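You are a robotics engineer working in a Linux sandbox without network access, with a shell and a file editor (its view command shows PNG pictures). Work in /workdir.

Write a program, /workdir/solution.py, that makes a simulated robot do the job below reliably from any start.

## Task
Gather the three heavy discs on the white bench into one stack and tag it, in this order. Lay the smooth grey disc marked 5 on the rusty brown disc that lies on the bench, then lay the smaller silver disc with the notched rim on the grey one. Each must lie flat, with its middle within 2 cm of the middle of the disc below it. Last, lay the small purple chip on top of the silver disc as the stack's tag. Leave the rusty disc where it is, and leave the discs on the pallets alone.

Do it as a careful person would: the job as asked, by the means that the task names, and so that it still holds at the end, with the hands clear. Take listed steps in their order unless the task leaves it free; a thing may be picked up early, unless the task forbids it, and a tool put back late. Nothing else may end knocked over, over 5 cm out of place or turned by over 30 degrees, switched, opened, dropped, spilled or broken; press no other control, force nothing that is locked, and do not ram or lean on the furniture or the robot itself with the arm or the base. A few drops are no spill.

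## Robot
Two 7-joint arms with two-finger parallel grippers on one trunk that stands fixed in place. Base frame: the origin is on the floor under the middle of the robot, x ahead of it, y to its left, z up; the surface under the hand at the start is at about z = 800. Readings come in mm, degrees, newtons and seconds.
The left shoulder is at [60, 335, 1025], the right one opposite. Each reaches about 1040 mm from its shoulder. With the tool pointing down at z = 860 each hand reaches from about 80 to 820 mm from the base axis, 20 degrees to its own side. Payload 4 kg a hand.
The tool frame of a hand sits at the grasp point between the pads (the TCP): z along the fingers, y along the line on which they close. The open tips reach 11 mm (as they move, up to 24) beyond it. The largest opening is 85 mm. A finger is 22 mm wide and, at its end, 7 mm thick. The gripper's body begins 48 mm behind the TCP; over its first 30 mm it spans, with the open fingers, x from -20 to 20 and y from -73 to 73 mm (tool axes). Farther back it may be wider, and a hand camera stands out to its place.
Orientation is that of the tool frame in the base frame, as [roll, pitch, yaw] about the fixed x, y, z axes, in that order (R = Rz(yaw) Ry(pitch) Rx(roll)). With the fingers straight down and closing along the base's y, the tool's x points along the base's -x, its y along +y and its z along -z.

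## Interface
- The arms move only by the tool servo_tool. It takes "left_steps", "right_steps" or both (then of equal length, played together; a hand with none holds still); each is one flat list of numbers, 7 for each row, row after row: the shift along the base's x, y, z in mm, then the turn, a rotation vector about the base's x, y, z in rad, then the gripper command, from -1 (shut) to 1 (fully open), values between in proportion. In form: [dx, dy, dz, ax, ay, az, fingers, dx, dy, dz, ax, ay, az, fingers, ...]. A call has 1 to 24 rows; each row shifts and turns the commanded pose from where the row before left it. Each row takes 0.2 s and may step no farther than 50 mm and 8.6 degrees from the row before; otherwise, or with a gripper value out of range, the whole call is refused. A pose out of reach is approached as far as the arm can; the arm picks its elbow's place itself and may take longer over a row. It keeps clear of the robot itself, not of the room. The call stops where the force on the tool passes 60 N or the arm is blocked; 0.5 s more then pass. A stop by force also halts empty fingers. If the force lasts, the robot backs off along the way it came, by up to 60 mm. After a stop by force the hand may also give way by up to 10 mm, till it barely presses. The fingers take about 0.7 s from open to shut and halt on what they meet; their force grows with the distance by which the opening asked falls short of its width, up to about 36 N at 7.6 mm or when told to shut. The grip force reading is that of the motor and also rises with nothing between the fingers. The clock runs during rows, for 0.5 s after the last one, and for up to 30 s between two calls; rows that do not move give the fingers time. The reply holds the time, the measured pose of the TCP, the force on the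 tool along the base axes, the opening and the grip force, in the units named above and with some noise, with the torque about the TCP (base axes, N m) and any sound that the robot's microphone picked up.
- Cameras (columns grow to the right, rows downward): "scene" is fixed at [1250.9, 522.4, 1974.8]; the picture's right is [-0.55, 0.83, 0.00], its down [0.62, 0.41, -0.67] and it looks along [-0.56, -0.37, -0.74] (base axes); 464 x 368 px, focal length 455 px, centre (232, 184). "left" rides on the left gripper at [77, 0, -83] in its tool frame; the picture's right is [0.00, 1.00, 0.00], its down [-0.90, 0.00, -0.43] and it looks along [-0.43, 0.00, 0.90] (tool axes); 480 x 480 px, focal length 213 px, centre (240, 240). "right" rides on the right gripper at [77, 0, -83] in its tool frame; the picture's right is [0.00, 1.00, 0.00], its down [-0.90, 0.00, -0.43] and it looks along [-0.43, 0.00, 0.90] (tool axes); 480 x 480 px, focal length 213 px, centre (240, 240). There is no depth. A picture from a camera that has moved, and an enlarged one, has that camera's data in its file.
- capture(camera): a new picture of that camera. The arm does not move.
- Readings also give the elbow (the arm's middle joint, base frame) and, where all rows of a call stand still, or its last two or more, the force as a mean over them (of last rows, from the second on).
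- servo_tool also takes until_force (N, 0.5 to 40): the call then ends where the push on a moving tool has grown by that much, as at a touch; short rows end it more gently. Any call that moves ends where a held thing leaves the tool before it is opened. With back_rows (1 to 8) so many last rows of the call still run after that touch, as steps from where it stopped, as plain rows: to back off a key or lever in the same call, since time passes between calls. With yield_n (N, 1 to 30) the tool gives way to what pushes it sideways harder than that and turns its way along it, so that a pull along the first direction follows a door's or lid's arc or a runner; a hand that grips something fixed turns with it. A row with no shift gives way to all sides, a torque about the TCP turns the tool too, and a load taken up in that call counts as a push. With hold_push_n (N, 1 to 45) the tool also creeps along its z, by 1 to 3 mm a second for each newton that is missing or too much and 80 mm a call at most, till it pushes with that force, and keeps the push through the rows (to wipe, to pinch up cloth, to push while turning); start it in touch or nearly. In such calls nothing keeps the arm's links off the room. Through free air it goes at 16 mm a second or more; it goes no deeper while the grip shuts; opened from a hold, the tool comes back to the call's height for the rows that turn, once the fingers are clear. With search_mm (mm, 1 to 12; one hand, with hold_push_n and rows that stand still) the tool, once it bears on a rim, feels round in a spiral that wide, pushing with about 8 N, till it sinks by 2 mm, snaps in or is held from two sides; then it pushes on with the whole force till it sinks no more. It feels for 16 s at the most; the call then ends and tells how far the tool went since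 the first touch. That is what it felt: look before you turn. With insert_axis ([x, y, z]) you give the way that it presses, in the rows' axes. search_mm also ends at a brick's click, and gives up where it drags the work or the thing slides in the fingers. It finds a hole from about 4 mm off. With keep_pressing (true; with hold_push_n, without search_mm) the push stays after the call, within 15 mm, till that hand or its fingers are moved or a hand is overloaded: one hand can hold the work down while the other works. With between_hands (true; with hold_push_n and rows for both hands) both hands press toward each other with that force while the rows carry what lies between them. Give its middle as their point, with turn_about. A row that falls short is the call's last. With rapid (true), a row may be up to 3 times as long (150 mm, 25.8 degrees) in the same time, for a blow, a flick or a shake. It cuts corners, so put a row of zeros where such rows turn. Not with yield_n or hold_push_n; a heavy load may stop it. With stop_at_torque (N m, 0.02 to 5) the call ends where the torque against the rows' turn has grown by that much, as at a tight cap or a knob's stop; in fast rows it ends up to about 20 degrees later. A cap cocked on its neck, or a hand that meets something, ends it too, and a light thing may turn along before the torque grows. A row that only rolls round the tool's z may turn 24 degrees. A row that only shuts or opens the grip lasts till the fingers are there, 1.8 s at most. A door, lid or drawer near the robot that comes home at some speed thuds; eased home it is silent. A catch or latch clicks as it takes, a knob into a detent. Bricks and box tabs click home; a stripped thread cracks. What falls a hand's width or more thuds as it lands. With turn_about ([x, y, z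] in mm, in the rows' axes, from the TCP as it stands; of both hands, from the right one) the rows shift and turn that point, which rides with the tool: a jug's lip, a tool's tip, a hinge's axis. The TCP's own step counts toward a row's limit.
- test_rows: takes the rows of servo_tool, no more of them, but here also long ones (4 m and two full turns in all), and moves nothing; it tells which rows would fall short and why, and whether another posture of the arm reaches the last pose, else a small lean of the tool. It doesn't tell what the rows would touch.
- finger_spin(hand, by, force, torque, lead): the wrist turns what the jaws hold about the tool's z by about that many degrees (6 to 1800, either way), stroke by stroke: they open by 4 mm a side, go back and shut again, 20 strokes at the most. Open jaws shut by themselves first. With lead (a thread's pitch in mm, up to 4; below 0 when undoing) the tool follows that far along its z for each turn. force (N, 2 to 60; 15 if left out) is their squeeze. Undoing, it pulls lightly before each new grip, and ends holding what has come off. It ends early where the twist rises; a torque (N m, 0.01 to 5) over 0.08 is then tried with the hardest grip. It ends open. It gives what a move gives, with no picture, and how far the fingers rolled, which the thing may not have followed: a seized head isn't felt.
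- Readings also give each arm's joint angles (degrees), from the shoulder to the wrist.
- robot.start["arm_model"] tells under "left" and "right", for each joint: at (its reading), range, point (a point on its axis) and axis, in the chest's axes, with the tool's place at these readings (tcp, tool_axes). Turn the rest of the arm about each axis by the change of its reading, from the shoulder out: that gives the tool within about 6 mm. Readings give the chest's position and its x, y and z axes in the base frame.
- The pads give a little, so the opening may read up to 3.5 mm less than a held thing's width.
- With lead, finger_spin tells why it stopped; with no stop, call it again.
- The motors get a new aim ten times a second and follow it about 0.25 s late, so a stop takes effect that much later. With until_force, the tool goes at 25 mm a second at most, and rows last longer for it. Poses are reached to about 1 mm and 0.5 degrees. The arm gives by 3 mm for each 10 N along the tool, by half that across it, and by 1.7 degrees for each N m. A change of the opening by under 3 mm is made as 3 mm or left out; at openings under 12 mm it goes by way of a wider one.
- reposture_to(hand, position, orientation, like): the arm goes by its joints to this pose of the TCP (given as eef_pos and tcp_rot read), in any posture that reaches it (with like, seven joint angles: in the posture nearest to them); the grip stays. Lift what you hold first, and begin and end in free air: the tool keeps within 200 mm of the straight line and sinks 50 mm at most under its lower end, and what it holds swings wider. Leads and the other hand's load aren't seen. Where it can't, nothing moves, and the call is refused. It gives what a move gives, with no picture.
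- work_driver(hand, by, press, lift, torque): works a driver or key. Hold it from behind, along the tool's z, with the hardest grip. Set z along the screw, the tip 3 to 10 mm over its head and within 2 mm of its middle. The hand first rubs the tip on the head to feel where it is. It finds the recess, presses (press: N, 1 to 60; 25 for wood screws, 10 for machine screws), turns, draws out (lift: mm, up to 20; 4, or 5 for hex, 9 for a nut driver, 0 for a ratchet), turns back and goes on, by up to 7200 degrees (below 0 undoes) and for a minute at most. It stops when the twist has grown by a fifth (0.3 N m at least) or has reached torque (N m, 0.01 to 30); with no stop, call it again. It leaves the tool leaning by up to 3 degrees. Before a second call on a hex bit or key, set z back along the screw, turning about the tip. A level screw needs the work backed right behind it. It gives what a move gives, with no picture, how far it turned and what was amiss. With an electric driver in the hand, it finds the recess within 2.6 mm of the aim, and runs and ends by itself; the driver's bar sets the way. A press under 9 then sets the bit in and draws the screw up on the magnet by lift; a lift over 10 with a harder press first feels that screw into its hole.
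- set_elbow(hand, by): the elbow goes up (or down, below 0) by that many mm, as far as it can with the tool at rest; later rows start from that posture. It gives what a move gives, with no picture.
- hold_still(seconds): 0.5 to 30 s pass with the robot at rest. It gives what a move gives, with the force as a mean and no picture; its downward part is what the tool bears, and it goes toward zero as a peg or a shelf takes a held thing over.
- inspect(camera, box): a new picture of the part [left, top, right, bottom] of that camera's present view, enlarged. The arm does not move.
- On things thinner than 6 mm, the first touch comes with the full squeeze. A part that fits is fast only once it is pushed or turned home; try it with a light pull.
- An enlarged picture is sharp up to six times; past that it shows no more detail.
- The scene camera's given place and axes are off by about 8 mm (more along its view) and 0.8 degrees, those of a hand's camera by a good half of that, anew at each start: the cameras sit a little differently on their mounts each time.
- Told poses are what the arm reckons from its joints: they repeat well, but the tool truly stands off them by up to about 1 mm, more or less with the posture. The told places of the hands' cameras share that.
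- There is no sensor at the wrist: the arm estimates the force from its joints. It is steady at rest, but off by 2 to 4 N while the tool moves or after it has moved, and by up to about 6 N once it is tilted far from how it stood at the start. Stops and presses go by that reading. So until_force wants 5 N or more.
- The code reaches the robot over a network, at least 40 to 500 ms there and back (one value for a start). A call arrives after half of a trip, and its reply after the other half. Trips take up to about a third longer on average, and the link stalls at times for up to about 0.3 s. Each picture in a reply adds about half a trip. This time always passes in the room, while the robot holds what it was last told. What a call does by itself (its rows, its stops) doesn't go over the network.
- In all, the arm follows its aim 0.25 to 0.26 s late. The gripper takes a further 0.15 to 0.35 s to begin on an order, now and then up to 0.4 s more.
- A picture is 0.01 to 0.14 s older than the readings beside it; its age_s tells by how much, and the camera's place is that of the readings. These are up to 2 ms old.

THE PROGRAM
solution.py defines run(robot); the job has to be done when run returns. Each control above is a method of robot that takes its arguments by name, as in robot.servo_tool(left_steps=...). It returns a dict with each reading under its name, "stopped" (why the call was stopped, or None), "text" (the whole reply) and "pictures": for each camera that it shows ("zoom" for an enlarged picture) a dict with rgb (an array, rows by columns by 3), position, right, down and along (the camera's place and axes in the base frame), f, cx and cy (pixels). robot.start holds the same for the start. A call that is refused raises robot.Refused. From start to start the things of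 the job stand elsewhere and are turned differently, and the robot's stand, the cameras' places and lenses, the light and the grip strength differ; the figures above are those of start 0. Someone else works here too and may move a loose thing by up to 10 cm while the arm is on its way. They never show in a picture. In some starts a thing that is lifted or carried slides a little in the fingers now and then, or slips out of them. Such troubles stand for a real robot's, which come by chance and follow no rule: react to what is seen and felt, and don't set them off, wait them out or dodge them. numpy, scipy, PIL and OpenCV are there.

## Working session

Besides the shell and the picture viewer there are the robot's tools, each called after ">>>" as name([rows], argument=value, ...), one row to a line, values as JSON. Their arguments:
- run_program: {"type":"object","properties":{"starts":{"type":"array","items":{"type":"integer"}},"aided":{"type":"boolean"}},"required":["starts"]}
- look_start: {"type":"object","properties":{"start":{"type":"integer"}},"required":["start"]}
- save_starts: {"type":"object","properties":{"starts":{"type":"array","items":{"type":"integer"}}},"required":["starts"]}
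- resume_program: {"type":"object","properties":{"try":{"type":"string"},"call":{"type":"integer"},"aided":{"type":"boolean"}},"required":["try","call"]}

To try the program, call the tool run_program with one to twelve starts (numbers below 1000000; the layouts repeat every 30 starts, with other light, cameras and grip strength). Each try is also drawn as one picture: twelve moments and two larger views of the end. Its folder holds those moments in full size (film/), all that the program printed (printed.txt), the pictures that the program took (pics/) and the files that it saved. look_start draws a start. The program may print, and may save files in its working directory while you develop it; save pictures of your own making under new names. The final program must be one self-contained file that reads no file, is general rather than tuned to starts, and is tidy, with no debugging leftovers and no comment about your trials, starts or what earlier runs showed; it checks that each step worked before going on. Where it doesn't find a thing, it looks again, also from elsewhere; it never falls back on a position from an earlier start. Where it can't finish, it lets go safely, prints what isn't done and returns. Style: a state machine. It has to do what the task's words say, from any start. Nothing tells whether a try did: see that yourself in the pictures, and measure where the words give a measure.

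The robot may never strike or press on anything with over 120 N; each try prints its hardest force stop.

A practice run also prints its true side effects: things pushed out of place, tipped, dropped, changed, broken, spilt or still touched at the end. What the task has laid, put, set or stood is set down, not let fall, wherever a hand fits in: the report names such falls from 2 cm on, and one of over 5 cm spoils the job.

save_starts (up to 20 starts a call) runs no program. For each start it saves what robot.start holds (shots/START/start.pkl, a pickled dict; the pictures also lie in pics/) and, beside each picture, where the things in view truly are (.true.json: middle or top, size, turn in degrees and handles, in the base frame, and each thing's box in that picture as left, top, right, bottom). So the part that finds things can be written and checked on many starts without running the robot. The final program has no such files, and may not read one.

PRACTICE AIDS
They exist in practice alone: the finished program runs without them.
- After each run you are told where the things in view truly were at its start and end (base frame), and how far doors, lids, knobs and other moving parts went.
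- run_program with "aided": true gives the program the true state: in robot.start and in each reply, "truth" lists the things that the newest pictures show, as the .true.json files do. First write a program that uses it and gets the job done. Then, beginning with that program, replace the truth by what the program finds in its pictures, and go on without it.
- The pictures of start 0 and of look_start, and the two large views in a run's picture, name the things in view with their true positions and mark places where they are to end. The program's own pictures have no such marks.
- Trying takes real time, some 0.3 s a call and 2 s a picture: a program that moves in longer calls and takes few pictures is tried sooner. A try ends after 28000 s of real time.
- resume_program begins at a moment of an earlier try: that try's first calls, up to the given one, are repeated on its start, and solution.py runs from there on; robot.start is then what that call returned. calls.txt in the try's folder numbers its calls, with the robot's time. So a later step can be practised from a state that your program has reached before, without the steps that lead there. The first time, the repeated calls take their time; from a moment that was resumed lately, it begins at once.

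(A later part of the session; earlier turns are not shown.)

```bash
cd /workdir && cat src/c_arm.py src/d_plan.py
```

```text
# ---------------------------------------------------------------- arms

Pose = namedtuple("Pose", "xyz turn")

UPPER_ARM, FOREARM, WRIST_TO_TCP = 421.0, 314.0, 310.0
SWIVEL = 70.0
OPEN = 85.0


class Setback(Exception):
    """A step did not come out as it should."""


def shifted(pose, by):
    return Pose(pose.xyz + by, pose.turn)


def backed_off(pose, by):
    return shifted(pose, -by * pose.turn[:, 2])


def tip_reach(gap):
    """How far the finger tips reach beyond the TCP at an opening."""
    return np.interp(gap, [0.0, 40.0, 61.5, 70.5, 85.0], [23.7, 22.0, 18.2, 15.9, 10.8])


class Arm:
    """One arm with its gripper and camera. `aim` is the commanded pose, `pose` the measured one."""

    def __init__(self, robot, side):
        self.robot, self.side = robot, side
        self.outward = 1.0 if side == "left" else -1.0
        self.shoulder = np.array([60.0, 335.0 * self.outward, 1025.0])
        self.rest = Pose(np.array([440.0, 480.0 * self.outward, 1100.0]),
                         yawed(25.0 * self.outward) @ FINGERS_DOWN)
        self.mount = np.zeros(6)
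        self.fingers = 1.0
        self.gripping = False
        self.note(robot.start)

    def note(self, reply):
        self.pose = Pose(np.array(reply[self.side + "_eef_pos"]),
                         Rotation.from_euler("xyz", reply[self.side + "_tcp_rot"], degrees=True).as_matrix())
        self.force = np.array(reply[self.side + "_ft_force"])
        self.elbow = np.array(reply[self.side + "_elbow"])
        self.gap = reply[self.side + "_finger_gap"]
        if reply["stopped"] or not self.gripping:
            self.aim = self.pose
        return reply["stopped"]

    def look(self):
        return View(self.robot.capture(camera=self.side)["pictures"][self.side], self.mount)

    def play(self, rows, **options):
        steps = [float(value) for row in rows for value in (*row, self.fingers)]
        return self.note(self.robot.servo_tool(**{self.side + "_steps": steps}, **options))

    def coordinates(self, pose):
        """A pose as position, yaw (unwound as the last joint allows) and lean, to interpolate."""
        yaw = wrap(bearing(pose.turn[:, 1]) - 90.0 - 100.0 * self.outward) + 100.0 * self.outward
        lean = Rotation.from_matrix(pose.turn @ (yawed(yaw) @ FINGERS_DOWN).T).as_rotvec(degrees=True)
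        return np.array([*pose.xyz, yaw, *lean])

    def move(self, *poses, stride=45.0, **options):
        """Go through the poses, `stride` mm a row. Returns why the move was stopped, or None."""
        rows = []
        for pose in poses:
            start, end = self.coordinates(self.aim), self.coordinates(pose)
            span = end - start
            count = int(max(norm(span[:3]), 5.5 * (abs(span[3]) + norm(span[4:]))) / stride) + 1
            for values in np.linspace(start, end, count + 1)[1:]:
                lean = Rotation.from_rotvec(values[4:], degrees=True).as_matrix()
                step = Pose(values[:3], lean @ yawed(values[3]) @ FINGERS_DOWN)
                turn = Rotation.from_matrix(step.turn @ self.aim.turn.T).as_rotvec()
                rows.append([*(step.xyz - self.aim.xyz), *turn])
                self.aim = step
        rows.append(np.zeros(6))
        for first in range(0, len(rows), 24):
            stopped = self.play(rows[first:first + 24], **options)
            if stopped:
                return stopped
        return None

    def travel(self, pose):
        """Go to a pose through free air, and be sure to have arrived."""
        for _ in range(2):
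            self.move(pose)
            if norm(self.pose.xyz - pose.xyz) < 6.0:
                return
        raise Setback(f"the {self.side} hand did not get where it was sent")

    def set_fingers(self, gap):
        self.fingers = 2.0 * gap / OPEN - 1.0
        self.play(np.zeros((3, 6)))
        self.gripping = gap == 0.0

    def unfold(self):
        """Take the resting pose with the elbow outward, whatever the posture at the start."""
        angles = Rotation.from_matrix(self.rest.turn).as_euler("xyz", degrees=True)
        self.note(self.robot.reposture_to(hand=self.side, position=self.rest.xyz.tolist(),
                                          orientation=angles.tolist(), like=[-75, 18, -65, 88, 16, 83, 158]))

    def elbow_for(self, pose):
        """Wrist and elbow (from the shoulder) for tool poses, with the elbow swung outward."""
        wrist = pose.xyz - WRIST_TO_TCP * pose.turn[..., 2] - self.shoulder
        length = norm(wrist)[..., None]
        along = wrist / length
        aside = np.cross(UP, along) / norm(np.cross(UP, along))[..., None]
        cosine = np.clip((UPPER_ARM ** 2 + length ** 2 - FOREARM ** 2) / (2 * UPPER_ARM * length), -1, 1)
        up, out = heading(SWIVEL)
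        bend = up * np.cross(along, aside) + out * self.outward * aside
        return wrist, UPPER_ARM * (cosine * along + np.sqrt(1 - cosine ** 2) * bend)

    def swing_elbow_out(self):
        """With the elbow out to the side, the shoulder has more strength to spare."""
        for _ in range(4):
            drop = self.shoulder[2] + self.elbow_for(self.pose)[1][2] - self.elbow[2]
            if drop > -12.0:
                break
            self.note(self.robot.set_elbow(hand=self.side, by=float(drop)))

    def strain(self, pose, pull=np.zeros(3)):
        """The shoulder's torque (N m) at tool poses where the hand exerts `pull`; inf out of reach."""
        wrist, elbow = self.elbow_for(pose)
        weights = np.cross(1.98 * elbow + 2.99 * wrist + 313.0 * pose.turn[..., 2], -9.81 * UP)
        axis = np.cross(UP, elbow)
        torque = np.sum((weights - np.cross(pose.xyz - self.shoulder, pull)) * axis, -1) / norm(axis)
        within = (norm(wrist) < UPPER_ARM + FOREARM - 15.0) & (norm(wrist[..., :2]) > 200.0)
        return np.where(within, torque / 1000.0, np.inf)

    def tool_turn(self, closing, lean, places):
        """Fingers down, closing along a heading and leaning to its left, as the wrist allows at places."""
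        azimuth = np.max(self.outward * bearing(places[..., :2] - self.shoulder[:2]))
        twist = (self.outward * (closing - 90.0) - azimuth + 5.0) % 360.0
        return tipped(closing + 90.0, lean) @ yawed(closing - 90.0 + 180.0 * (twist >= 180.0)) @ FINGERS_DOWN


# ---------------------------------------------------------------- planning

FRICTION = 0.4
GIVE = np.array([0.45, 0.45, 0.27])
HOVER = 95.0
OVERLAP = 28.0
FINGER_WIDTH = 22.0
BORE_FLAT = np.sqrt(BORE ** 2 - (FINGER_WIDTH / 2) ** 2)
EASY_STRAIN, MOST_STRAIN = 29.0, 35.5

# The lies that a disc is taken through, and the force (N) that the hand exerts on it at each.
Course = namedtuple("Course", "lies pulls")

# A grip, how many lies of a course it can go through, and how ill it suits that course.
Plan = namedtuple("Plan", "grip count cost")


def grip_radius(disc):
    return (disc.radius + BORE_FLAT) / 2


def wall(disc):
    return disc.radius - BORE_FLAT


class Grip:
    """A pinch of a disc's wall on the side with a given heading, with the tips over its underside."""

    def __init__(self, arm, disc, side, lean, lies):
        self.arm, self.disc, self.side = arm, disc, side
        middle = grip_radius(disc) * heading(side)
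        self.turn = arm.tool_turn(side, lean, lies.base[:, :2] + middle)
        along = self.turn[:, 2]
        tips = 1.5 + 7.0 * norm(lies.turn[0, :2, 2]) + FINGER_WIDTH / 2 * norm(along[:2])
        contact = (tips + disc.height) / 2
        self.offset = at_height(middle, contact) - along * (tip_reach(wall(disc)) + (contact - tips) / along[2])

    def pose(self, lie):
        return Pose(lie.base + lie.turn @ self.offset, lie.turn @ self.turn)

    def disc_middle(self):
        return (self.arm.pose.xyz - self.arm.pose.turn @ self.turn.T @ self.offset)[:2]

    def holds(self):
        return abs(self.arm.gap - wall(self.disc)) < 5.0


def finger_room(other):
    """How far a disc's rim must stay from another thing for an open finger to fit between."""
    return 16.0 + 0.45 * max(other.height, 18.0)


def flat(places, height):
    return Lie(at_height(places, BENCH_Z + height), np.tile(np.eye(3), (len(places), 1, 1)))


def drag_course(disc, path, height):
    """Slide a disc flat along a path."""
    lengths = np.concatenate([[0.0], np.cumsum(norm(np.diff(path, axis=0)))])
    stations = np.linspace(0.0, lengths[-1], int(lengths[-1] / 15.0) + 2)
    places = np.column_stack([np.interp(stations, lengths, path[:, k]) for k in range(2)])
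    way = heading(bearing(np.gradient(places, axis=0)))
    return Course(flat(places, height), at_height(FRICTION * disc.weight * way, 0.0))


RAISED = 4


def lean_course(disc, xy, stack, toward):
    """Raise the disc's leading edge (the first RAISED lies), then pull it over the stack's rim."""
    way = heading(toward)
    tilt = np.arcsin((stack.height + 14.0) / (2 * disc.radius))
    travel = norm(stack.xy - xy) - stack.radius + OVERLAP - disc.radius * (2 * np.cos(tilt) - 1)
    tilts = np.concatenate([np.linspace(0.0, tilt, RAISED), np.full(4, tilt)])
    travels = np.concatenate([np.zeros(RAISED), np.linspace(0.25, 1.0, 4) * travel])
    places = xy + (travels - disc.radius * (1 - np.cos(tilts)))[:, None] * way
    lies = Lie(at_height(places, BENCH_Z + disc.radius * np.sin(tilts)),
               tipped(np.full(len(tilts), toward), np.degrees(tilts)))
    lift = disc.weight * disc.radius / (disc.radius + grip_radius(disc))
    return Course(lies, at_height(FRICTION * (disc.weight - lift) * (travels > 0)[:, None] * way, lift))


def slide_course(disc, xy, stack):
    """Lift the trailing edge of a leaning disc until it is level, then push it to the middle."""
    level = drag_course(disc, np.array([xy, stack.xy]), stack.height)
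    overhang = np.maximum(norm(level.lies.base[:, :2] - stack.xy) - stack.radius, 0.0)
    lifts = disc.weight * overhang / (overhang + grip_radius(disc)) + 3.0
    pulls = level.pulls * (1 - lifts / disc.weight)[:, None] + lifts[:, None] * UP
    pulls[0, :2] = 0.0
    start = resting(disc, xy, stack)
    return Course(Lie(np.vstack([start.base, level.lies.base]), np.vstack([start.turn[None], level.lies.turn])),
                  np.vstack([pulls[0], pulls]))


def choose_grip(arms, disc, course, sides, others=()):
    """The plan that takes the disc farthest along the course with the least effort, or None."""
    plans = []
    for side in sides:
        finger = course.lies.base[:, :2] + (disc.radius + 12.0) * heading(side)
        free = np.ones(len(finger), bool)
        for other in others:
            free &= norm(finger - other.xy) > other.radius + finger_room(other) - 7.0
        askew = course.pulls[:, :2] @ np.column_stack([heading(side), heading(side + 90.0)]) / 15.0
        for arm, lean in product(arms, (0.0, -12.0, 12.0, -24.0, 24.0)):
            grip = Grip(arm, disc, side, lean, course.lies)
            poses = grip.pose(course.lies)
            strain = arm.strain(poses, course.pulls)
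            hover = arm.strain(shifted(poses, -HOVER * poses.turn[:, :, 2]))
            count = np.argmin(np.append(free & (strain < MOST_STRAIN) & np.isfinite(hover), False))
            if count > 1:
                cost = (0.7 * max(strain[:count].max() - EASY_STRAIN, 0.0) + 0.06 * abs(lean)
                        + 4.0 * np.max(askew[:count, 1] ** 2) - 0.3 * askew[:count, 0].mean()
                        + 8.0 * (1 - count / len(free)) + 1.0 * (count < len(free)))
                plans.append(Plan(grip, count, cost))
    return min(plans, key=lambda plan: plan.cost, default=None)


def routes(disc, start, goals, others, edge):
    """The shortest paths for a disc over the bench to each goal: (length, path) or None."""
    keep_off = [other.radius + disc.radius + 14.0 for other in others]
    corners = [other.xy + (distance + 4.0) * heading(np.arange(0.0, 360.0, 15.0))
               for other, distance in zip(others, keep_off)]
    nodes = np.vstack([start, goals, *corners])
    usable = (nodes[:, 0] > edge + 45.0) & (nodes[:, 0] < edge + BENCH_DEPTH - 30.0)
    joined = np.ones((len(nodes), len(nodes)), bool)
    for other, distance in zip(others, keep_off):
        usable &= norm(nodes - other.xy) >= distance
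        least = np.full(len(nodes), distance)
        least[0] = min(distance, norm(start - other.xy)) - 0.5
        joined &= distance_to_segment(other.xy, nodes[:, None], nodes[None]) >= least[:, None]
    lengths, before = dijkstra((norm(nodes[:, None] - nodes[None]) + 1.0) * (joined & usable),
                               indices=0, return_predecessors=True)
    found = []
    for goal in range(1, len(goals) + 1):
        path = [goal]
        while path[0] > 0:
            path.insert(0, before[path[0]])
        found.append((lengths[goal], nodes[path]) if path[0] == 0 else None)
    return found


def plan_lean(arms, disc, xy, stack, others, edge, margin=0.0):
    """The plan to lean the disc on the stack from xy, or None if the place doesn't allow it."""
    toward = bearing(stack.xy - xy)
    gap = norm(stack.xy - xy) - stack.radius - disc.radius
    heel = xy - disc.radius * heading(toward)
    if (not finger_room(stack) - 2.0 < gap < finger_room(stack) + 22.0
            or heel[0] < edge + 8.0 + margin or xy[0] < edge + 35.0 + margin
            or any(distance_to_segment(other.xy, xy, stack.xy) < other.radius + disc.radius + 5.0 + margin
                   for other in others)):
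        return None
    course = lean_course(disc, xy, stack, toward)
    plan = choose_grip(arms, disc, course, [toward])
    leaning = course.lies.base[-1, :2]
    after = plan_slide(arms, disc, leaning, stack, others)
    if plan is None or plan.count < len(course.pulls) or after is None:
        return None
    return plan._replace(cost=plan.cost + 0.3 * after.cost)


def plan_slide(arms, disc, xy, stack, others):
    """The plan to slide a leaning disc at least so far that it stays on the stack, or None."""
    course = slide_course(disc, xy, stack)
    plan = choose_grip(arms, disc, course, [bearing(xy - stack.xy)], others)
    if plan is None or norm(course.lies.base[plan.count - 1, :2] - stack.xy) > stack.radius - 25.0:
        return None
    return plan


def plan_staging(arms, disc, xy, stack, others, edge):
    """The best place beside the stack to lean the disc from: (cost, path to it), or None."""
    spots = stack.xy + (stack.radius + disc.radius + finger_room(stack) + 4.0) * heading(np.arange(0.0, 360.0, 4.0))
    options = []
    for spot, route in zip(spots, routes(disc, xy, spots, [stack, *others], edge)):
        plan = route and plan_lean(arms, disc, spot, stack, others, edge, margin=8.0)
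        if plan:
            options.append((plan.cost + route[0] / 250.0, route[1]))
    return min(options, key=lambda option: option[0], default=None)


# The arm for the chip, the width between its pads, the tool's turn at both ends, and where to lay it.
ChipPlan = namedtuple("ChipPlan", "arm width pick_turn lay_turn spot cost")


def pinch_pose(xy, z, turn, gap):
    """The pose at which the finger tips stand about xy, with their lowest corner at the height z."""
    tips = at_height(xy, z + FINGER_WIDTH / 2 * abs(turn[2, 0]))
    return Pose(tips - tip_reach(gap) * turn[:, 2], turn)


def plan_chip(arms, chip, stack):
    """How to take the chip and lay it on the ring of the stack's top, or None."""
    plans = []
    for arm, (width, offset), lean in product(arms, ((CHIP[1], 90.0), (CHIP[0], 0.0)), (0.0, -9.0, 9.0, -18.0, 18.0)):
        closing = chip.yaw + offset
        pick = pinch_pose(chip.xy, chip.z, arm.tool_turn(closing, lean, chip.xy), width)
        fingers = chip.xy + np.outer([-1, 1], (width / 2 + 20.0) * heading(closing))
        cramped = max(stack.radius + 30.0 - norm(fingers - stack.xy).min(), 0.0)
        for around, twist in product((0.0, -35.0, 35.0), np.arange(-90.0, 91.0, 30.0)):
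            spot = stack.xy + 45.0 * heading(bearing(chip.xy - stack.xy) + around)
            turn = yawed(twist) @ pick.turn
            lay = pinch_pose(spot, BENCH_Z + stack.height, turn, width)
            strain = max(arm.strain(backed_off(pose, by)) for pose in (pick, lay) for by in (0.0, HOVER))
            if strain < MOST_STRAIN and np.allclose(turn, arm.tool_turn(closing + twist, lean, spot)):
                cost = abs(lean) + 0.1 * width + 0.02 * (abs(around) + abs(twist)) + cramped + 0.1 * strain
                plans.append(ChipPlan(arm, width, pick.turn, turn, spot, cost))
    return min(plans, key=lambda plan: plan.cost, default=None)
```

```bash
cd /workdir && cat src/e_job.py src/z_debug.py; cat sm.py vv.py ld.py; ls
```

```text
# ---------------------------------------------------------------- the job

LOOKOUTS = ((490.0, 300.0), (520.0, 90.0), (520.0, 500.0), (420.0, 200.0))
CENTRED = 6.0
MOST_TRIES = 9


class Job:
    """The state machine. Each state is a method that returns the next one, or None at the end."""

    def __init__(self, robot):
        self.arms = (Arm(robot, "left"), Arm(robot, "right"))
        self.calibrated = []
        self.edge = None
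        self.places = {}
        self.chip = None
        self.stacked = 1
        self.tagged = False
        self.chip_plan = None

    # -- what is known

    @property
    def disc(self):
        """The disc that is to go on the stack next."""
        return ORDER[self.stacked]

    def stack_of(self, count):
        top = ORDER[count - 1]
        return Stack(self.places[top], top.radius, sum(disc.height for disc in ORDER[:count]))

    def stack_for(self, disc):
        """The stack that a disc belongs on, if that is there yet."""
        index = ORDER.index(disc)
        return self.stack_of(index) if 0 < index <= self.stacked else None

    def loose_things(self):
        things = [Stack(self.places[disc], disc.radius, disc.height) for disc in ORDER[self.stacked + 1:]]
        return things + [Stack(self.chip.xy, norm(np.array(CHIP[:2])) / 2, CHIP[2])]

    # -- looking

    def search_disc(self, view, disc, places):
        """Look for a disc among the places. A bare stack looks much like a stack with it on top."""
        stack = self.stack_for(disc)
        on_top = norm(places - stack.xy) < 35.0 if stack else np.zeros(len(places), bool)
        return find_disc(view, disc, places[~on_top], stack) or find_disc(view, disc, places[on_top], stack)

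    def track_disc(self, view, disc):
        """Look for a disc where it should be, then farther around. Returns its sighting or None."""
        sighting = find_disc(view, disc, grid_around(self.places[disc], 12.0, 3.0), self.stack_for(disc))
        if sighting is None or sighting.score < 0.5:
            wider = self.search_disc(view, disc, grid_around(self.places[disc], 132.0, 4.0))
            sighting = max(filter(None, (sighting, wider)), key=lambda found: found.score, default=None)
        if sighting:
            self.places[disc] = sighting.xy
        return sighting

    def search_chip(self, view, xs, ys):
        """Look for the chip on the bench and, once the stack is complete, on its top."""
        score, chip = find_chip(view, xs, ys, BENCH_Z)
        if self.stacked == len(ORDER):
            top = self.stack_of(self.stacked)
            around = np.arange(-top.radius - 45.0, top.radius + 45.0, 2.0)
            top_score, on_top = find_chip(view, top.xy[0] + around, top.xy[1] + around, BENCH_Z + top.height)
            if top_score > 0.45 and norm(on_top.xy - top.xy) < top.radius:
                score, chip = top_score, on_top
        if score < 0.45:
            return None
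        around = np.arange(-60.0, 60.0)
        return find_chip(view, chip.xy[0] + around, chip.xy[1] + around, chip.z)[1]

    def inspect_chip(self, arm):
        around = np.arange(-160.0, 160.0, 2.0)
        chip = self.search_chip(arm.look(), self.chip.xy[0] + around, self.chip.xy[1] + around)
        if chip is None:
            raise Setback("the chip is not where it was")
        self.chip = chip

    def inspect_discs(self, arm):
        """Measure the disc in work anew, and the stack and the loose disc if they are in plain view."""
        view = arm.look()
        if not self.track_disc(view, self.disc):
            raise Setback(f"the {self.disc.name} is not where it was")
        for other in ORDER[self.stacked - 1:]:
            lie = resting(other, self.places[other], self.stack_for(other))
            in_view = view.edge_support(circle(lie, other.radius, other.height, 24))[1].mean() > 0.6
            if other is not self.disc and in_view and norm(self.places[other] - self.places[self.disc]) > 130.0:
                if not self.track_disc(view, other):
                    raise Setback(f"the {other.name} is not where it was")

    # -- handling

    def bring(self, arm, pose):
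        """Send an empty, open hand to a pose, with the other one out of its way."""
        for other in self.arms:
            if other is not arm and norm(other.pose.xyz - other.rest.xyz) > 10.0:
                other.travel(other.rest)
        arm.travel(pose)

    def take(self, plan):
        """Look from above and pinch the disc. Returns False if things have moved and the plan is stale."""
        if plan is None:
            raise Setback(f"no grip on the {self.disc.name} is within reach")
        grip, arm, disc = plan.grip, plan.grip.arm, self.disc

        def pose():
            return grip.pose(resting(disc, self.places[disc], self.stack_for(disc)))

        self.bring(arm, backed_off(pose(), HOVER))
        arm.swing_elbow_out()
        before = dict(self.places)
        self.inspect_discs(arm)
        if any(norm(self.places[other] - before[other]) > 9.0 for other in before):
            return False
        arm.set_fingers(min(wall(disc) + 15.0, OPEN))
        if arm.move(backed_off(pose(), 32.0)) or arm.move(pose(), stride=5.0, until_force=10.0):
            raise Setback(f"the fingers met something on their way down to the {disc.name}")
        arm.set_fingers(0.0)
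        if not grip.holds():
            raise Setback(f"the fingers did not close on the wall of the {disc.name}")
        return True

    def follow(self, grip, course, part, stride):
        """Take the held disc through a part of its course, making up for the arm's give."""
        poses = grip.pose(Lie(course.lies.base[part], course.lies.turn[part]))
        aims = poses.xyz + course.pulls[part] * GIVE
        if grip.arm.move(*map(Pose, aims, poses.turn), stride=stride) or not grip.holds():
            return False
        miss = poses.xyz[-1] - grip.arm.pose.xyz
        if 2.0 < norm(miss) < 15.0 and grip.arm.move(shifted(grip.arm.aim, miss), stride=stride):
            return False
        return grip.holds() and norm(poses.xyz[-1] - grip.arm.pose.xyz) < 7.0

    def set_down(self, grip):
        """Ease the held disc onto what is below it, let go and look at the outcome."""
        arm, disc = grip.arm, self.disc
        self.places[disc] = grip.disc_middle()
        if grip.holds():
            arm.move(grip.pose(resting(disc, self.places[disc], self.stack_for(disc))), stride=6.0)
            arm.set_fingers(min(wall(disc) + 15.0, OPEN))
        self.withdraw(arm)
        self.inspect_discs(arm)
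        return self.choose_step

    def withdraw(self, arm):
        """Back the hand straight off to where it can look, and open it."""
        arm.gripping = False
        arm.move(backed_off(arm.pose, HOVER), stride=25.0)
        arm.set_fingers(OPEN)

    def touch_down(self, arm, pose):
        """Lower the hand until it touches near the pose. Returns how much higher that was, or None."""
        arm.move(shifted(pose, 8.0 * UP), stride=20.0)
        if arm.move(shifted(pose, -8.0 * UP), stride=2.0, until_force=6.0):
            return arm.pose.xyz[2] - pose.xyz[2]
        return None

    # -- states

    def prepare(self):
        for arm in self.arms:
            arm.unfold()
        return self.survey

    def survey(self):
        """Find the bench's edge, the discs that aren't covered and the chip, from several places if need be."""
        missing, views = [*ORDER[self.stacked - 1:], CHIP], []
        for x, y in LOOKOUTS:
            for arm in self.arms:
                self.bring(arm, Pose(np.array([x, y * arm.outward, 1150.0]), tipped(0.0, 15.0) @ FINGERS_DOWN))
                views.append(arm.look())
            self.edge = self.edge or find_bench_edge(views)
            if self.edge is None:
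                continue
            xs, ys = np.arange(self.edge, self.edge + BENCH_DEPTH + 20.0, 4.0), np.arange(-680.0, 760.0, 4.0)
            for thing in list(missing):
                if thing is CHIP:
                    found = next(filter(None, (self.search_chip(view, xs, ys) for view in views)), None)
                    self.chip = found or self.chip
                else:
                    sightings = [self.search_disc(view, thing, grid(xs, ys).reshape(-1, 2)) for view in views]
                    found = max(filter(None, sightings), key=lambda sighting: sighting.score, default=None)
                    if found:
                        self.places[thing] = found.xy
                if found:
                    missing.remove(thing)
            if not missing:
                return self.calibrate
        raise Setback("not all things were found")

    def calibrate(self):
        """Measure how each hand camera sits, from views of one disc with the hand turned differently."""
        for arm in self.arms:
            if arm in self.calibrated:
                continue
            disc = min(ORDER[self.stacked - 1:], key=lambda disc: norm(self.places[disc] - arm.shoulder[:2]))
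            views, sightings = [], []
            for twist, height in ((0.0, 1020.0), (0.0, 935.0), (85.0, 935.0), (170.0, 935.0)):
                away = self.places[disc] - arm.shoulder[:2]
                xy = arm.shoulder[:2] + min(norm(away) - 40.0, 620.0) * heading(bearing(away))
                self.bring(arm, Pose(at_height(xy, height), yawed(bearing(away) + twist * arm.outward) @ FINGERS_DOWN))
                views.append(arm.look())
                sightings.append(self.track_disc(views[-1], disc))
                if sightings[-1] is None:
                    raise Setback(f"the {disc.name} is not where it was")
            mount, scatter = fit_mount(views, sightings, disc, self.stack_for(disc))
            if scatter > 1.5:
                return self.calibrate
            arm.mount = mount
            self.calibrated.append(arm)
            self.track_disc(views[1], disc)
        return self.choose_step

    def choose_step(self):
        if self.stacked == len(ORDER):
            return self.check_chip
        stack = self.stack_of(self.stacked)
        distance = norm(self.places[self.disc] - stack.xy)
        if distance < CENTRED:
            self.stacked += 1
            return self.choose_step
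        if distance < stack.radius:
            return self.centre
        return self.slide if distance < stack.radius + self.disc.radius - 5.0 else self.stage

    def stage(self):
        """Drag the disc toward the best place beside the stack, unless it lies well enough."""
        disc, stack, others = self.disc, self.stack_of(self.stacked), self.loose_things()
        here = plan_lean(self.arms, disc, self.places[disc], stack, others, self.edge)
        best = plan_staging(self.arms, disc, self.places[disc], stack, others, self.edge)
        if here and (best is None or here.cost < best[0] + 0.8):
            return self.lean
        if best is None:
            raise Setback(f"there is no place to lift the {disc.name} from")
        return self.drag(best[1][1:], 0.0, [stack, *others])

    def lean(self):
        """Raise the disc's leading edge and rest it on the stack."""
        disc = self.disc
        plan = plan_lean(self.arms, disc, self.places[disc], self.stack_of(self.stacked), self.loose_things(), self.edge)
        if not self.take(plan):
            return self.choose_step
        course = lean_course(disc, self.places[disc], self.stack_of(self.stacked), plan.grip.side)
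        if self.follow(plan.grip, course, slice(RAISED), 6.0):
            self.follow(plan.grip, course, slice(RAISED, None), 8.0)
        return self.set_down(plan.grip)

    def slide(self):
        """Lift the leaning disc's trailing edge and push it onto the stack."""
        disc = self.disc
        plan = plan_slide(self.arms, disc, self.places[disc], self.stack_of(self.stacked), self.loose_things())
        if not self.take(plan):
            return self.choose_step
        course = slide_course(disc, self.places[disc], self.stack_of(self.stacked))
        if self.follow(plan.grip, course, slice(2), 5.0):
            self.follow(plan.grip, course, slice(2, plan.count + 1), 8.0)
        return self.set_down(plan.grip)

    def centre(self):
        """Bring the disc that lies on the stack to its middle."""
        stack = self.stack_of(self.stacked)
        return self.drag([stack.xy], stack.height, [])

    def drag(self, waypoints, height, others):
        disc = self.disc
        course = drag_course(disc, np.vstack([self.places[disc], waypoints]), height)
        plan = choose_grip(self.arms, disc, course, np.arange(0.0, 360.0, 15.0), others)
        if not self.take(plan):
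            return self.choose_step
        course = course._replace(lies=Lie(course.lies.base.copy(), course.lies.turn))
        course.lies.base[0, :2] = self.places[disc]
        self.follow(plan.grip, course, slice(plan.count), 16.0)
        return self.set_down(plan.grip)

    def check_chip(self):
        top = self.stack_of(self.stacked)
        self.tagged = self.chip.z > BENCH_Z and BORE + 4.0 < norm(self.chip.xy - top.xy) < top.radius - 15.0
        return None if self.tagged else self.pick_chip

    def pick_chip(self):
        """Pinch the chip by its edges, with the finger tips just clear of what it lies on."""
        for _ in range(3):
            plan = plan_chip(self.arms, self.chip, self.stack_of(self.stacked))
            if plan is None:
                raise Setback("the chip is out of reach")
            hover = backed_off(pinch_pose(self.chip.xy, self.chip.z, plan.pick_turn, OPEN), HOVER)
            before = self.chip
            self.bring(plan.arm, hover)
            self.inspect_chip(plan.arm)
            if norm(self.chip.xy - before.xy) < 15.0:
                break
        plan = plan_chip([plan.arm], self.chip, self.stack_of(self.stacked))
        if plan is None:
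            raise Setback("the chip is out of reach")
        arm, opening = plan.arm, plan.width + 18.0
        arm.set_fingers(opening)
        pose = pinch_pose(self.chip.xy, self.chip.z, plan.pick_turn, opening)
        arm.travel(backed_off(pose, 60.0))
        level = self.touch_down(arm, pose)
        if level is None or abs(level) > 2.5:
            raise Setback("the fingers did not come down beside the chip")
        arm.move(pinch_pose(self.chip.xy, self.chip.z + level + 0.4, plan.pick_turn, plan.width))
        arm.set_fingers(0.0)
        if abs(arm.gap - plan.width) > 5.0:
            raise Setback("the fingers did not close on the chip")
        self.chip_plan = plan
        return self.lay_chip

    def lay_chip(self):
        """Carry the chip low to the stack, rise there, and set it down on the ring."""
        plan, top = self.chip_plan, self.stack_of(self.stacked)
        arm, level = plan.arm, BENCH_Z + top.height
        away = self.chip.xy - top.xy
        beside = top.xy + min(norm(away), top.radius + 80.0) * heading(bearing(away))
        way = ((self.chip.xy, self.chip.z + 12.0, plan.pick_turn), (beside, self.chip.z + 12.0, plan.pick_turn),
               (beside, level + 10.0, plan.pick_turn), (plan.spot, level + 10.0, plan.lay_turn))
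        stopped = arm.move(*(pinch_pose(*point, plan.width) for point in way), stride=20.0)
        if stopped or abs(arm.gap - plan.width) > 5.0:
            raise Setback("the chip slipped out")
        if self.touch_down(arm, pinch_pose(plan.spot, level, plan.lay_turn, plan.width)) is None:
            raise Setback("the top of the stack is not where it should be")
        arm.move(shifted(arm.pose, 0.3 * UP))
        arm.set_fingers(plan.width + 14.0)
        self.withdraw(arm)
        self.inspect_chip(arm)
        return self.check_chip

    def recover(self):
        """Let go of whatever a low hand holds, back off and look at everything anew."""
        for arm in self.arms:
            if arm.pose.xyz[2] < BENCH_Z + HOVER:
                if arm.gap > 10.0:
                    arm.set_fingers(min(arm.gap + 14.0, OPEN))
                self.withdraw(arm)
        return self.survey

    def finish(self):
        self.recover()
        for arm in self.arms:
            arm.move(arm.rest)
        left = [f"laying the {disc.name} on the stack" for disc in ORDER[self.stacked:]]
        left += [] if self.tagged else ["tagging the stack with the chip"]
        print("Not done: " + ", ".join(left) + "." if left else "The discs are stacked and tagged.")


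def run(robot):
    job = Job(robot)
    tries = Counter()
    state = job.prepare
    while state is not None:
        tries[state.__name__, job.stacked] += 1
        if state != job.choose_step and tries[state.__name__, job.stacked] > MOST_TRIES:
            break
        try:
            state = state()
        except (Setback, robot.Refused) as setback:
            print(f"Setback: {setback}.")
            state = job.recover
    job.finish()


# ================= debug harness
import pickle as _pk, time as _tm, traceback as _tb
_log=open('log.txt','w')
def L(*a): _log.write(' '.join(str(x) for x in a)+'\n'); _log.flush()
_f=lambda v,n=0:','.join('%.*f'%(n,x) for x in np.ravel(v))
_NAMES={'rusty disc':'rusty disc','grey disc':'steel disc','silver disc':'turned disc'}
_T={}; _VIEWS=[]; _last={}
def _truth(r):
    for t in r.get('truth') or []:
        if t['centre'][0]<900 and t['name'] in (*_NAMES.values(),'plastic chip'): t.setdefault('tilt',0); _T[t['name']]=t
_note=Arm.note
def note(s,reply):
    _last['r']=reply; aim=getattr(s,'aim',None); r=_note(s,reply)
    if aim is not None and (s.gripping or r or s.pose.xyz[2]<890):
        L('      %s t%.0f p %s e %s er %s F %s T %s g %.1f/%.0f q %s'%(s.side[0],reply['t'],_f(s.pose.xyz,1),_f(s.pose.xyz-aim.xyz,1),_f(Rotation.from_matrix(s.pose.turn@aim.turn.T).as_rotvec(degrees=True),1),_f(s.force),_f(reply[s.side+'_torque'],1),s.gap,reply[s.side+'_finger_force'],_f(reply[s.side+'_joint angles'])),(r or '')[:110])
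        if PEEK and s.gripping:
            _truth(s.robot.capture(camera='scene')); L('         truth',*['%s %s t%s'%(k[:3],_f(t['centre']),t['tilt']) for k,t in _T.items()])
    return r
Arm.note=note
def look(s):
    r=s.robot.capture(camera=s.side); _truth(r); v=View(r['pictures'][s.side],s.mount)
    _VIEWS.append(dict(pic=r['pictures'][s.side],side=s.side,mount=s.mount,truth=dict(_T),state=_last.get('s')))
    L('    look',len(_VIEWS)-1,s.side,_f(s.pose.xyz),'q',_f(_last['r'][s.side+'_joint angles']),*['| %s %s t%s'%(k[:3],_f(t['centre']),t['tilt']) for k,t in _T.items()]); return v
Arm.look=look
_track=Job.track_disc
def track_disc(s,view,disc):
    r=_track(s,view,disc); t=_T.get(_NAMES[disc.name])
    if r:
        lie=resting(disc,r.xy,s.stack_for(disc)); c=lie.base+lie.turn[:,2]*disc.height/2
        L('      saw',disc.name[:4],'%.2f'%r.score,_f(r.xy),'err',t and _f(c-t['centre'],1))
    else: L('      MISS',disc.name)
    return r
Job.track_disc=track_disc
_sc=Job.search_chip
def search_chip(s,*a):
    r=_sc(s,*a); t=_T.get('plastic chip')
    L('      chip',r and (_f(r.xy),r.z,r.yaw,t and (_f(r.xy-t['centre'][:2]),round(float(wrap(2*(r.yaw-t['yaw']))/2))))); return r
Job.search_chip=search_chip
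_fm=fit_mount
def fit_mount(*a):
    m,sc=_fm(*a); L('      mount',_f(m[:3],1),_f(np.degrees(m[3:]),2),'scatter %.2f'%sc); return m,sc
_take=Job.take
def take(s,plan):
    if plan: L('    plan',plan.grip.arm.side,'side %.0f lean %.0f'%(plan.grip.side,np.degrees(np.arcsin(norm(plan.grip.turn[:2,2])))),plan.count,'%.1f'%plan.cost)
    return _take(s,plan)
Job.take=take
def _wrap(name):
    fn=getattr(Job,name)
    def w(s):
        _last['s']=name; L(name.upper(),s.stacked,'t%.0f'%_last['r']['t'],*['%s %s'%(d.name[:4],_f(p)) for d,p in s.places.items()])
        try: return fn(s)
        except Exception as e:
            L('  !!',repr(e)[:300])
            if not isinstance(e,Setback): L(_tb.format_exc())
            raise
    w.__name__=name; setattr(Job,name,w)
for _n in 'survey calibrate stage lean slide centre pick_chip lay_chip recover finish'.split(): _wrap(_n)
_run=run
def run(robot):
    _truth(robot.start)
    try: _run(robot)
    finally: _pk.dump(_VIEWS,open('views.pkl','wb'))
import sys,glob,re
for pat in sys.argv[1:]:
  for d in sorted(glob.glob(f'runs/{pat}*')):
    L=open(d+'/log.txt').read().split('\n'); out=[]; errs=[]; sc=[]; grip=[]; cal=False
    for l in L:
        m=re.match(r'([A-Z_]+) (\d) t(\d+)',l)
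        if m:
            if m[1]!='CALIBRATE': out.append(m[1][:4].lower()+(m[2] if m[1]=='STAGE' else ''))
            cal=m[1]=='CALIBRATE'; t=m[3]
        elif l.startswith('    plan'): w=l.split(); out[-1]+='(%s%s)'%(w[1][0],w[5] if w[5]!='0' else '')
        elif 'held thi' in l: out.append('SLIP')
        elif l.startswith('  !!'): out.append('!!'+l[13:75])
        elif 'MISS' in l: out.append('MISS')
        elif 'stopped' in l and 'force on t' not in l: out.append('STOP:'+l.split('hand):')[-1][:30])
        elif 'saw' in l and not cal:
            w=l.split(); sc.append((float(w[2]),w[1]))
            if w[-1]!='None': e=[float(x) for x in w[-1].split(',')]; errs.append((round((e[0]**2+e[1]**2)**.5,1),w[1]))
        m=re.search(r'g (6\d|7[01])\.\d/(\d+)',l)
        if m and int(m[2])>5: grip.append(int(m[2]))
    print(d[5:],'t',t,'grip',grip and sorted(grip)[len(grip)//2],'err',sorted(errs)[-2:],'score',sorted(sc)[:2]); print('    ',*out)
import sys,pickle,glob,numpy as np
from PIL import Image,ImageDraw
ims=[]
for a in sys.argv[2:]:
    run,ks=a.split(':'); V=pickle.load(open(glob.glob(f'runs/{run}')[0]+'/views.pkl','rb'))
    for k in ks.split(','):
        im=Image.fromarray(V[int(k)]['pic']['rgb']); ImageDraw.Draw(im).text((4,4),f'{run}:{k}',fill=(255,255,0)); ims.append(im)
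c=int(sys.argv[1]); M=Image.new('RGB',(480*c,480*((len(ims)+c-1)//c)))
for k,i in enumerate(ims): M.paste(i,(k%c*480,k//c*480))
M.save('pics/m.png')
import pickle,glob,sys,time
exec(''.join(open(f'src/{f}.py').read() for f in ('a_head','b_vision','c_arm','d_plan','e_job')))
def views(pat):
    for d in sorted(glob.glob(f'runs/{pat}')):
        try: V=pickle.load(open(d+'/views.pkl','rb'))
        except FileNotFoundError: continue
        M={v['side']:v['mount'] for v in V}
        for k,v in enumerate(V): yield d[5:],k,v,M[v['side']]
build.sh
feas.py
feas2.py
final.py
kin.py
last.sh
ld.py
lib0.py
lib1.py
mont.py
pics
runs
shots
sm.py
solution.py
src
start0
top.py
tp.py
tv.py
tv2.pkl
tv2.py
vv.py
```

View /workdir/start0/pics/000_scene.png

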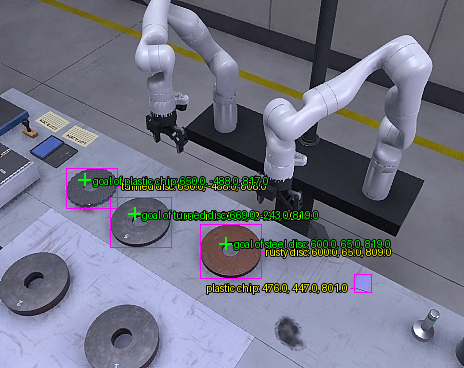

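```bash
cd /workdir && ls runs; python3 sm.py 012 013; cat tv2.py tp.py; nproc; cat runs/012*_0/log.txt 2>/dev/null | head -150
```

```text
003_start0
004_start0
005_start14
006_start16
007_start14
008_start14
008_start27
008_start44
009_start104
009_start134
009_start14
009_start164
009_start194
009_start224
009_start254
009_start284
009_start314
009_start74
010_start1
010_start15
010_start16
010_start2
010_start20
010_start3
010_start5
010_start8
011_start0
012_start0
013_start1
013_start104
013_start14
013_start16
013_start5
013_start9
014_start5
012_start0 t 349 grip 35 err [(1.3, 'rust'), (1.9, 'grey')] score [(0.45, 'silv'), (0.52, 'silv')]
     surv stag1(r) stag1 lean(r) SLIP stag1 lean(r) slid(r) SLIP slid(r) stag2(r) stag2 lean(r) slid(r) pick !!'the fingers did not close on the chip') reco surv pick lay_ SLIP !!'the chip slipped out') reco surv pick lay_ fini reco
013_start1 t 211 grip [] err [] score []
     surv MISS !!'the grey disc is not where it was') reco surv MISS !!'the grey disc is not where it was') reco surv MISS !!'the grey disc is not where it was') reco surv MISS !!'the grey disc is not where it was') reco surv MISS !!'the grey disc is not where it was') reco surv MISS !!'the grey disc is not where it was') reco surv MISS !!'the grey disc is not where it was') reco surv MISS !!'the grey disc is not where it was') reco surv MISS !!'the grey disc is not where it was') reco fini reco
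013_start104 t 265 grip 22 err [(1.5, 'grey'), (2.1, 'grey')] score [(0.42, 'silv'), (0.57, 'silv')]
     surv stag1(l) stag1 lean(r) slid(r) stag2(r) stag2 lean(r) SLIP slid(r) pick lay_ fini reco
013_start14 t 248 grip 26 err [(2.0, 'grey'), (2.2, 'grey')] score [(0.46, 'silv'), (0.48, 'silv')]
     surv stag1(l) stag1 lean(r) slid(r) stag2(r) stag2 lean(r) slid(r) pick lay_ fini reco
013_start16 t 290 grip 35 err [(1.7, 'silv'), (1.9, 'grey')] score [(0.58, 'silv'), (0.6, 'silv')]
     surv stag1 !!'there is no place to lift the grey disc from') reco surv stag1(r) stag1 lean(l24) slid(l24) stag2(r) stag2 lean(l24) slid(l24) pick lay_ fini reco
013_start5 t 277 grip 42 err [(2.7, 'rust'), (2.9, 'silv')] score [(0.44, 'silv'), (0.59, 'rust')]
     surv stag1(r) stag1 lean(l24) slid(l24) stag2(r) stag2 lean(l24) slid(l12) pick !!'the fingers did not close on the chip') reco surv fini reco
013_start9 t 283 grip 34 err [(2.1, 'silv'), (2.4, 'grey')] score [(0.41, 'silv'), (0.44, 'silv')]
     surv stag1(r) stag1 lean(l24) SLIP stag1(l) stag1 lean(l24) slid(l24) stag2(r) stag2 lean(l24) slid(l24) pick !!'the fingers did not close on the chip') reco SLIP surv fini reco
exec(open('ld.py').read())
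from multiprocessing import Pool
EDGE=[420,470,420,470,420,470,370,420,370,470,420,420,420,470,370,470,470,420,420,370,370,470,420,470,420,420,420,370,470,370]
N={RUSTY:'rusty disc',GREY:'steel disc',SILVER:'turned disc'}
def one(x):
    d,k,v,m=x; T=v['truth']; V=View(v['pic'],v['mount']); out=[]
    if len(T)<4: return out
    cal=bool(v['mount'].any()); far=v['state']=='survey'
    P={c:np.array(T[n]['centre'][:2]) for c,n in N.items()}; Zc={c:T[n]['centre'][2] for c,n in N.items()}
    st=1+(norm(P[GREY]-P[RUSTY])<12); st+=(st==2 and norm(P[SILVER]-P[GREY])<12)
    S={RUSTY:None,GREY:Stack(P[RUSTY],94.5,18.),SILVER:Stack(P[GREY],96.5,36.) if st>1 else None}
    E=EDGE[int(d.split('start')[1])%30]
    pl=grid(np.arange(E,E+420,4.),np.arange(-680,760,4.)).reshape(-1,2)
    for i,c in enumerate(ORDER):
        if i<2 and norm(P[c]-P[ORDER[i+1]])<130: continue
        lie=resting(c,P[c],S[c]); vis=V.edge_support(circle(lie,c.radius,c.height,24))[1].mean()
        places=pl if far else pl[norm(pl-V.onto_plane(np.array(240+240j),np.array([0,0,810.]),UP)[:2])<260]
        if not len(places): continue
        if vis>0.6:
            r=find_disc(V,c,grid_around(P[c],8,4.),S[c])
            e=r and norm((lambda l:l.base+l.turn[:,2]*c.height/2)(resting(c,r.xy,S[c]))[:2]-P[c])
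            out.append(('true',c.name[:4],far,cal,r.score if r else 0,e or 0,d,k,round(vis,2)))
        rest=places[norm(places-P[c])>30]
        r=find_disc(V,c,rest,S[c])
        if r and norm(r.xy-P[c])>15: out.append(('false',c.name[:4],far,cal,r.score,norm(r.xy-P[c]),d,k,r.xy.round()))
    c=np.array(T['plastic chip']['centre']); z=852. if c[2]>840 else 800.
    if V.free[V.index(V.project(c+at_height(grid_around(np.zeros(2),25,25),0)))].all() and c[2]-z<3:
        a=np.arange(-60,60,4. if far else 2.); sc,ch=find_chip(V,c[0]+a,c[1]+a,z); out.append(('true','chip',far,cal,sc,norm(ch.xy-c[:2]) if ch else 99,d,k,z))
    for zz,xs,ys in ((800.,np.arange(E,E+420,4.),np.arange(-680,760,4.)),)+(((852.,P[SILVER][0]+np.arange(-130,130,2.),P[SILVER][1]+np.arange(-130,130,2.)),) if st==3 else ()):
        sc,ch=find_chip(V,xs,ys,zz)
        if ch and abs(V.project(at_height(ch.xy,zz))-V.project(c))>25: out.append(('false','chip',far,cal,sc,norm(ch.xy-c[:2]),d,k,ch.xy.round(),zz))
    return out
if __name__=='__main__':
    cv2.setNumThreads(1)
    with Pool() as p: R=sum(p.map(one,list(views(sys.argv[1])),chunksize=4),[])
    pickle.dump(R,open('tv2.pkl','wb'))
    for key in sorted({r[:4] for r in R}):
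        g=sorted((r for r in R if r[:4]==key),key=lambda r:r[4],reverse=key[0]=='false')
        print(key[0],key[1],'far' if key[2] else 'near','cal' if key[3] else 'raw',len(g),'med %.2f'%g[len(g)//2][4],*['%.2f(%s:%d %s)'%(r[4],r[6][:3]+r[6][9:].join('__')[:-1],r[7],r[8]) for r in g[:3]],'maxerr %.1f'%max(r[5] for r in g) if key[0]=='true' else '')
import pickle,json,time,sys
exec(''.join(open(f'src/{f}.py').read() for f in ('a_head','b_vision','c_arm','d_plan')))
EDGE=[420,470,420,470,420,470,370,420,370,470,420,420,420,470,370,470,470,420,420,370,370,470,420,470,420,420,420,370,470,370]
class Rb: start=pickle.load(open('shots/0/start.pkl','rb'))
arms=[Arm(Rb,'left'),Arm(Rb,'right')]
def desc(p,c):
    g=p.grip; lean=np.degrees(np.arccos(-g.turn[2,2]))
    return '%s s%.0f l%.0f %d/%d t%.1f'%(g.arm.side[0],g.side,lean,p.count,len(c.pulls),g.arm.strain(g.pose(c.lies),c.pulls)[:p.count].max())
Chip=namedtuple('Chip','xy z yaw')
for s in (map(int,sys.argv[1:]) if sys.argv[1:] else range(30)):
    T={t['name']:t for t in json.load(open(f'shots/{s}/pics/000_scene.true.json'))['things']}
    P={k:np.array(v['centre'][:2]) for k,v in T.items()}; E=EDGE[s]; t0=time.time()
    chip=Stack(P['plastic chip'],32.,3.)
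    for disc,xy,stack,others in ((GREY,P['steel disc'],Stack(P['rusty disc'],94.5,18.),[chip,Stack(P['turned disc'],87.,16.)]),(SILVER,P['turned disc'],Stack(P['rusty disc'],96.5,36.),[chip])):
        out=[s,disc.name[:4]]
        for k in range(8):
            d=norm(xy-stack.xy)
            if d<6: break
            if d<stack.radius:
                c=drag_course(disc,np.array([xy,stack.xy]),stack.height); p=choose_grip(arms,disc,c,np.arange(0,360,15.)); n='CEN'
            elif d<stack.radius+disc.radius-4:
                c=slide_course(disc,xy,stack); p=plan_slide(arms,disc,xy,stack,others); n='SL'
            else:
                here=plan_lean(arms,disc,xy,stack,others,E); st=plan_staging(arms,disc,xy,stack,others,E)
                if here and (not st or here.cost<st[0]+.7): p=here; c=lean_course(disc,xy,stack); n='LEAN'
                elif st: c=drag_course(disc,st[1],0); p=choose_grip(arms,disc,c,np.arange(0,360,15.),[stack,*others]); n='DR'
                else: p=None;n='stage'
            if not p: out.append(n+' NONE'); break
            out.append('| '+n+' '+desc(p,c)); xy=c.lies.base[p.count-1,:2]
        print(*out)
    cp=plan_chip(arms,Chip(P['plastic chip'],800.,T['plastic chip']['yaw']),Stack(P['rusty disc'],87.,52.))
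    print('      chip',cp and (cp.arm.side,cp.width,cp.lean,round(cp.cost,1)),'%.1fs'%(time.time()-t0))
2
```

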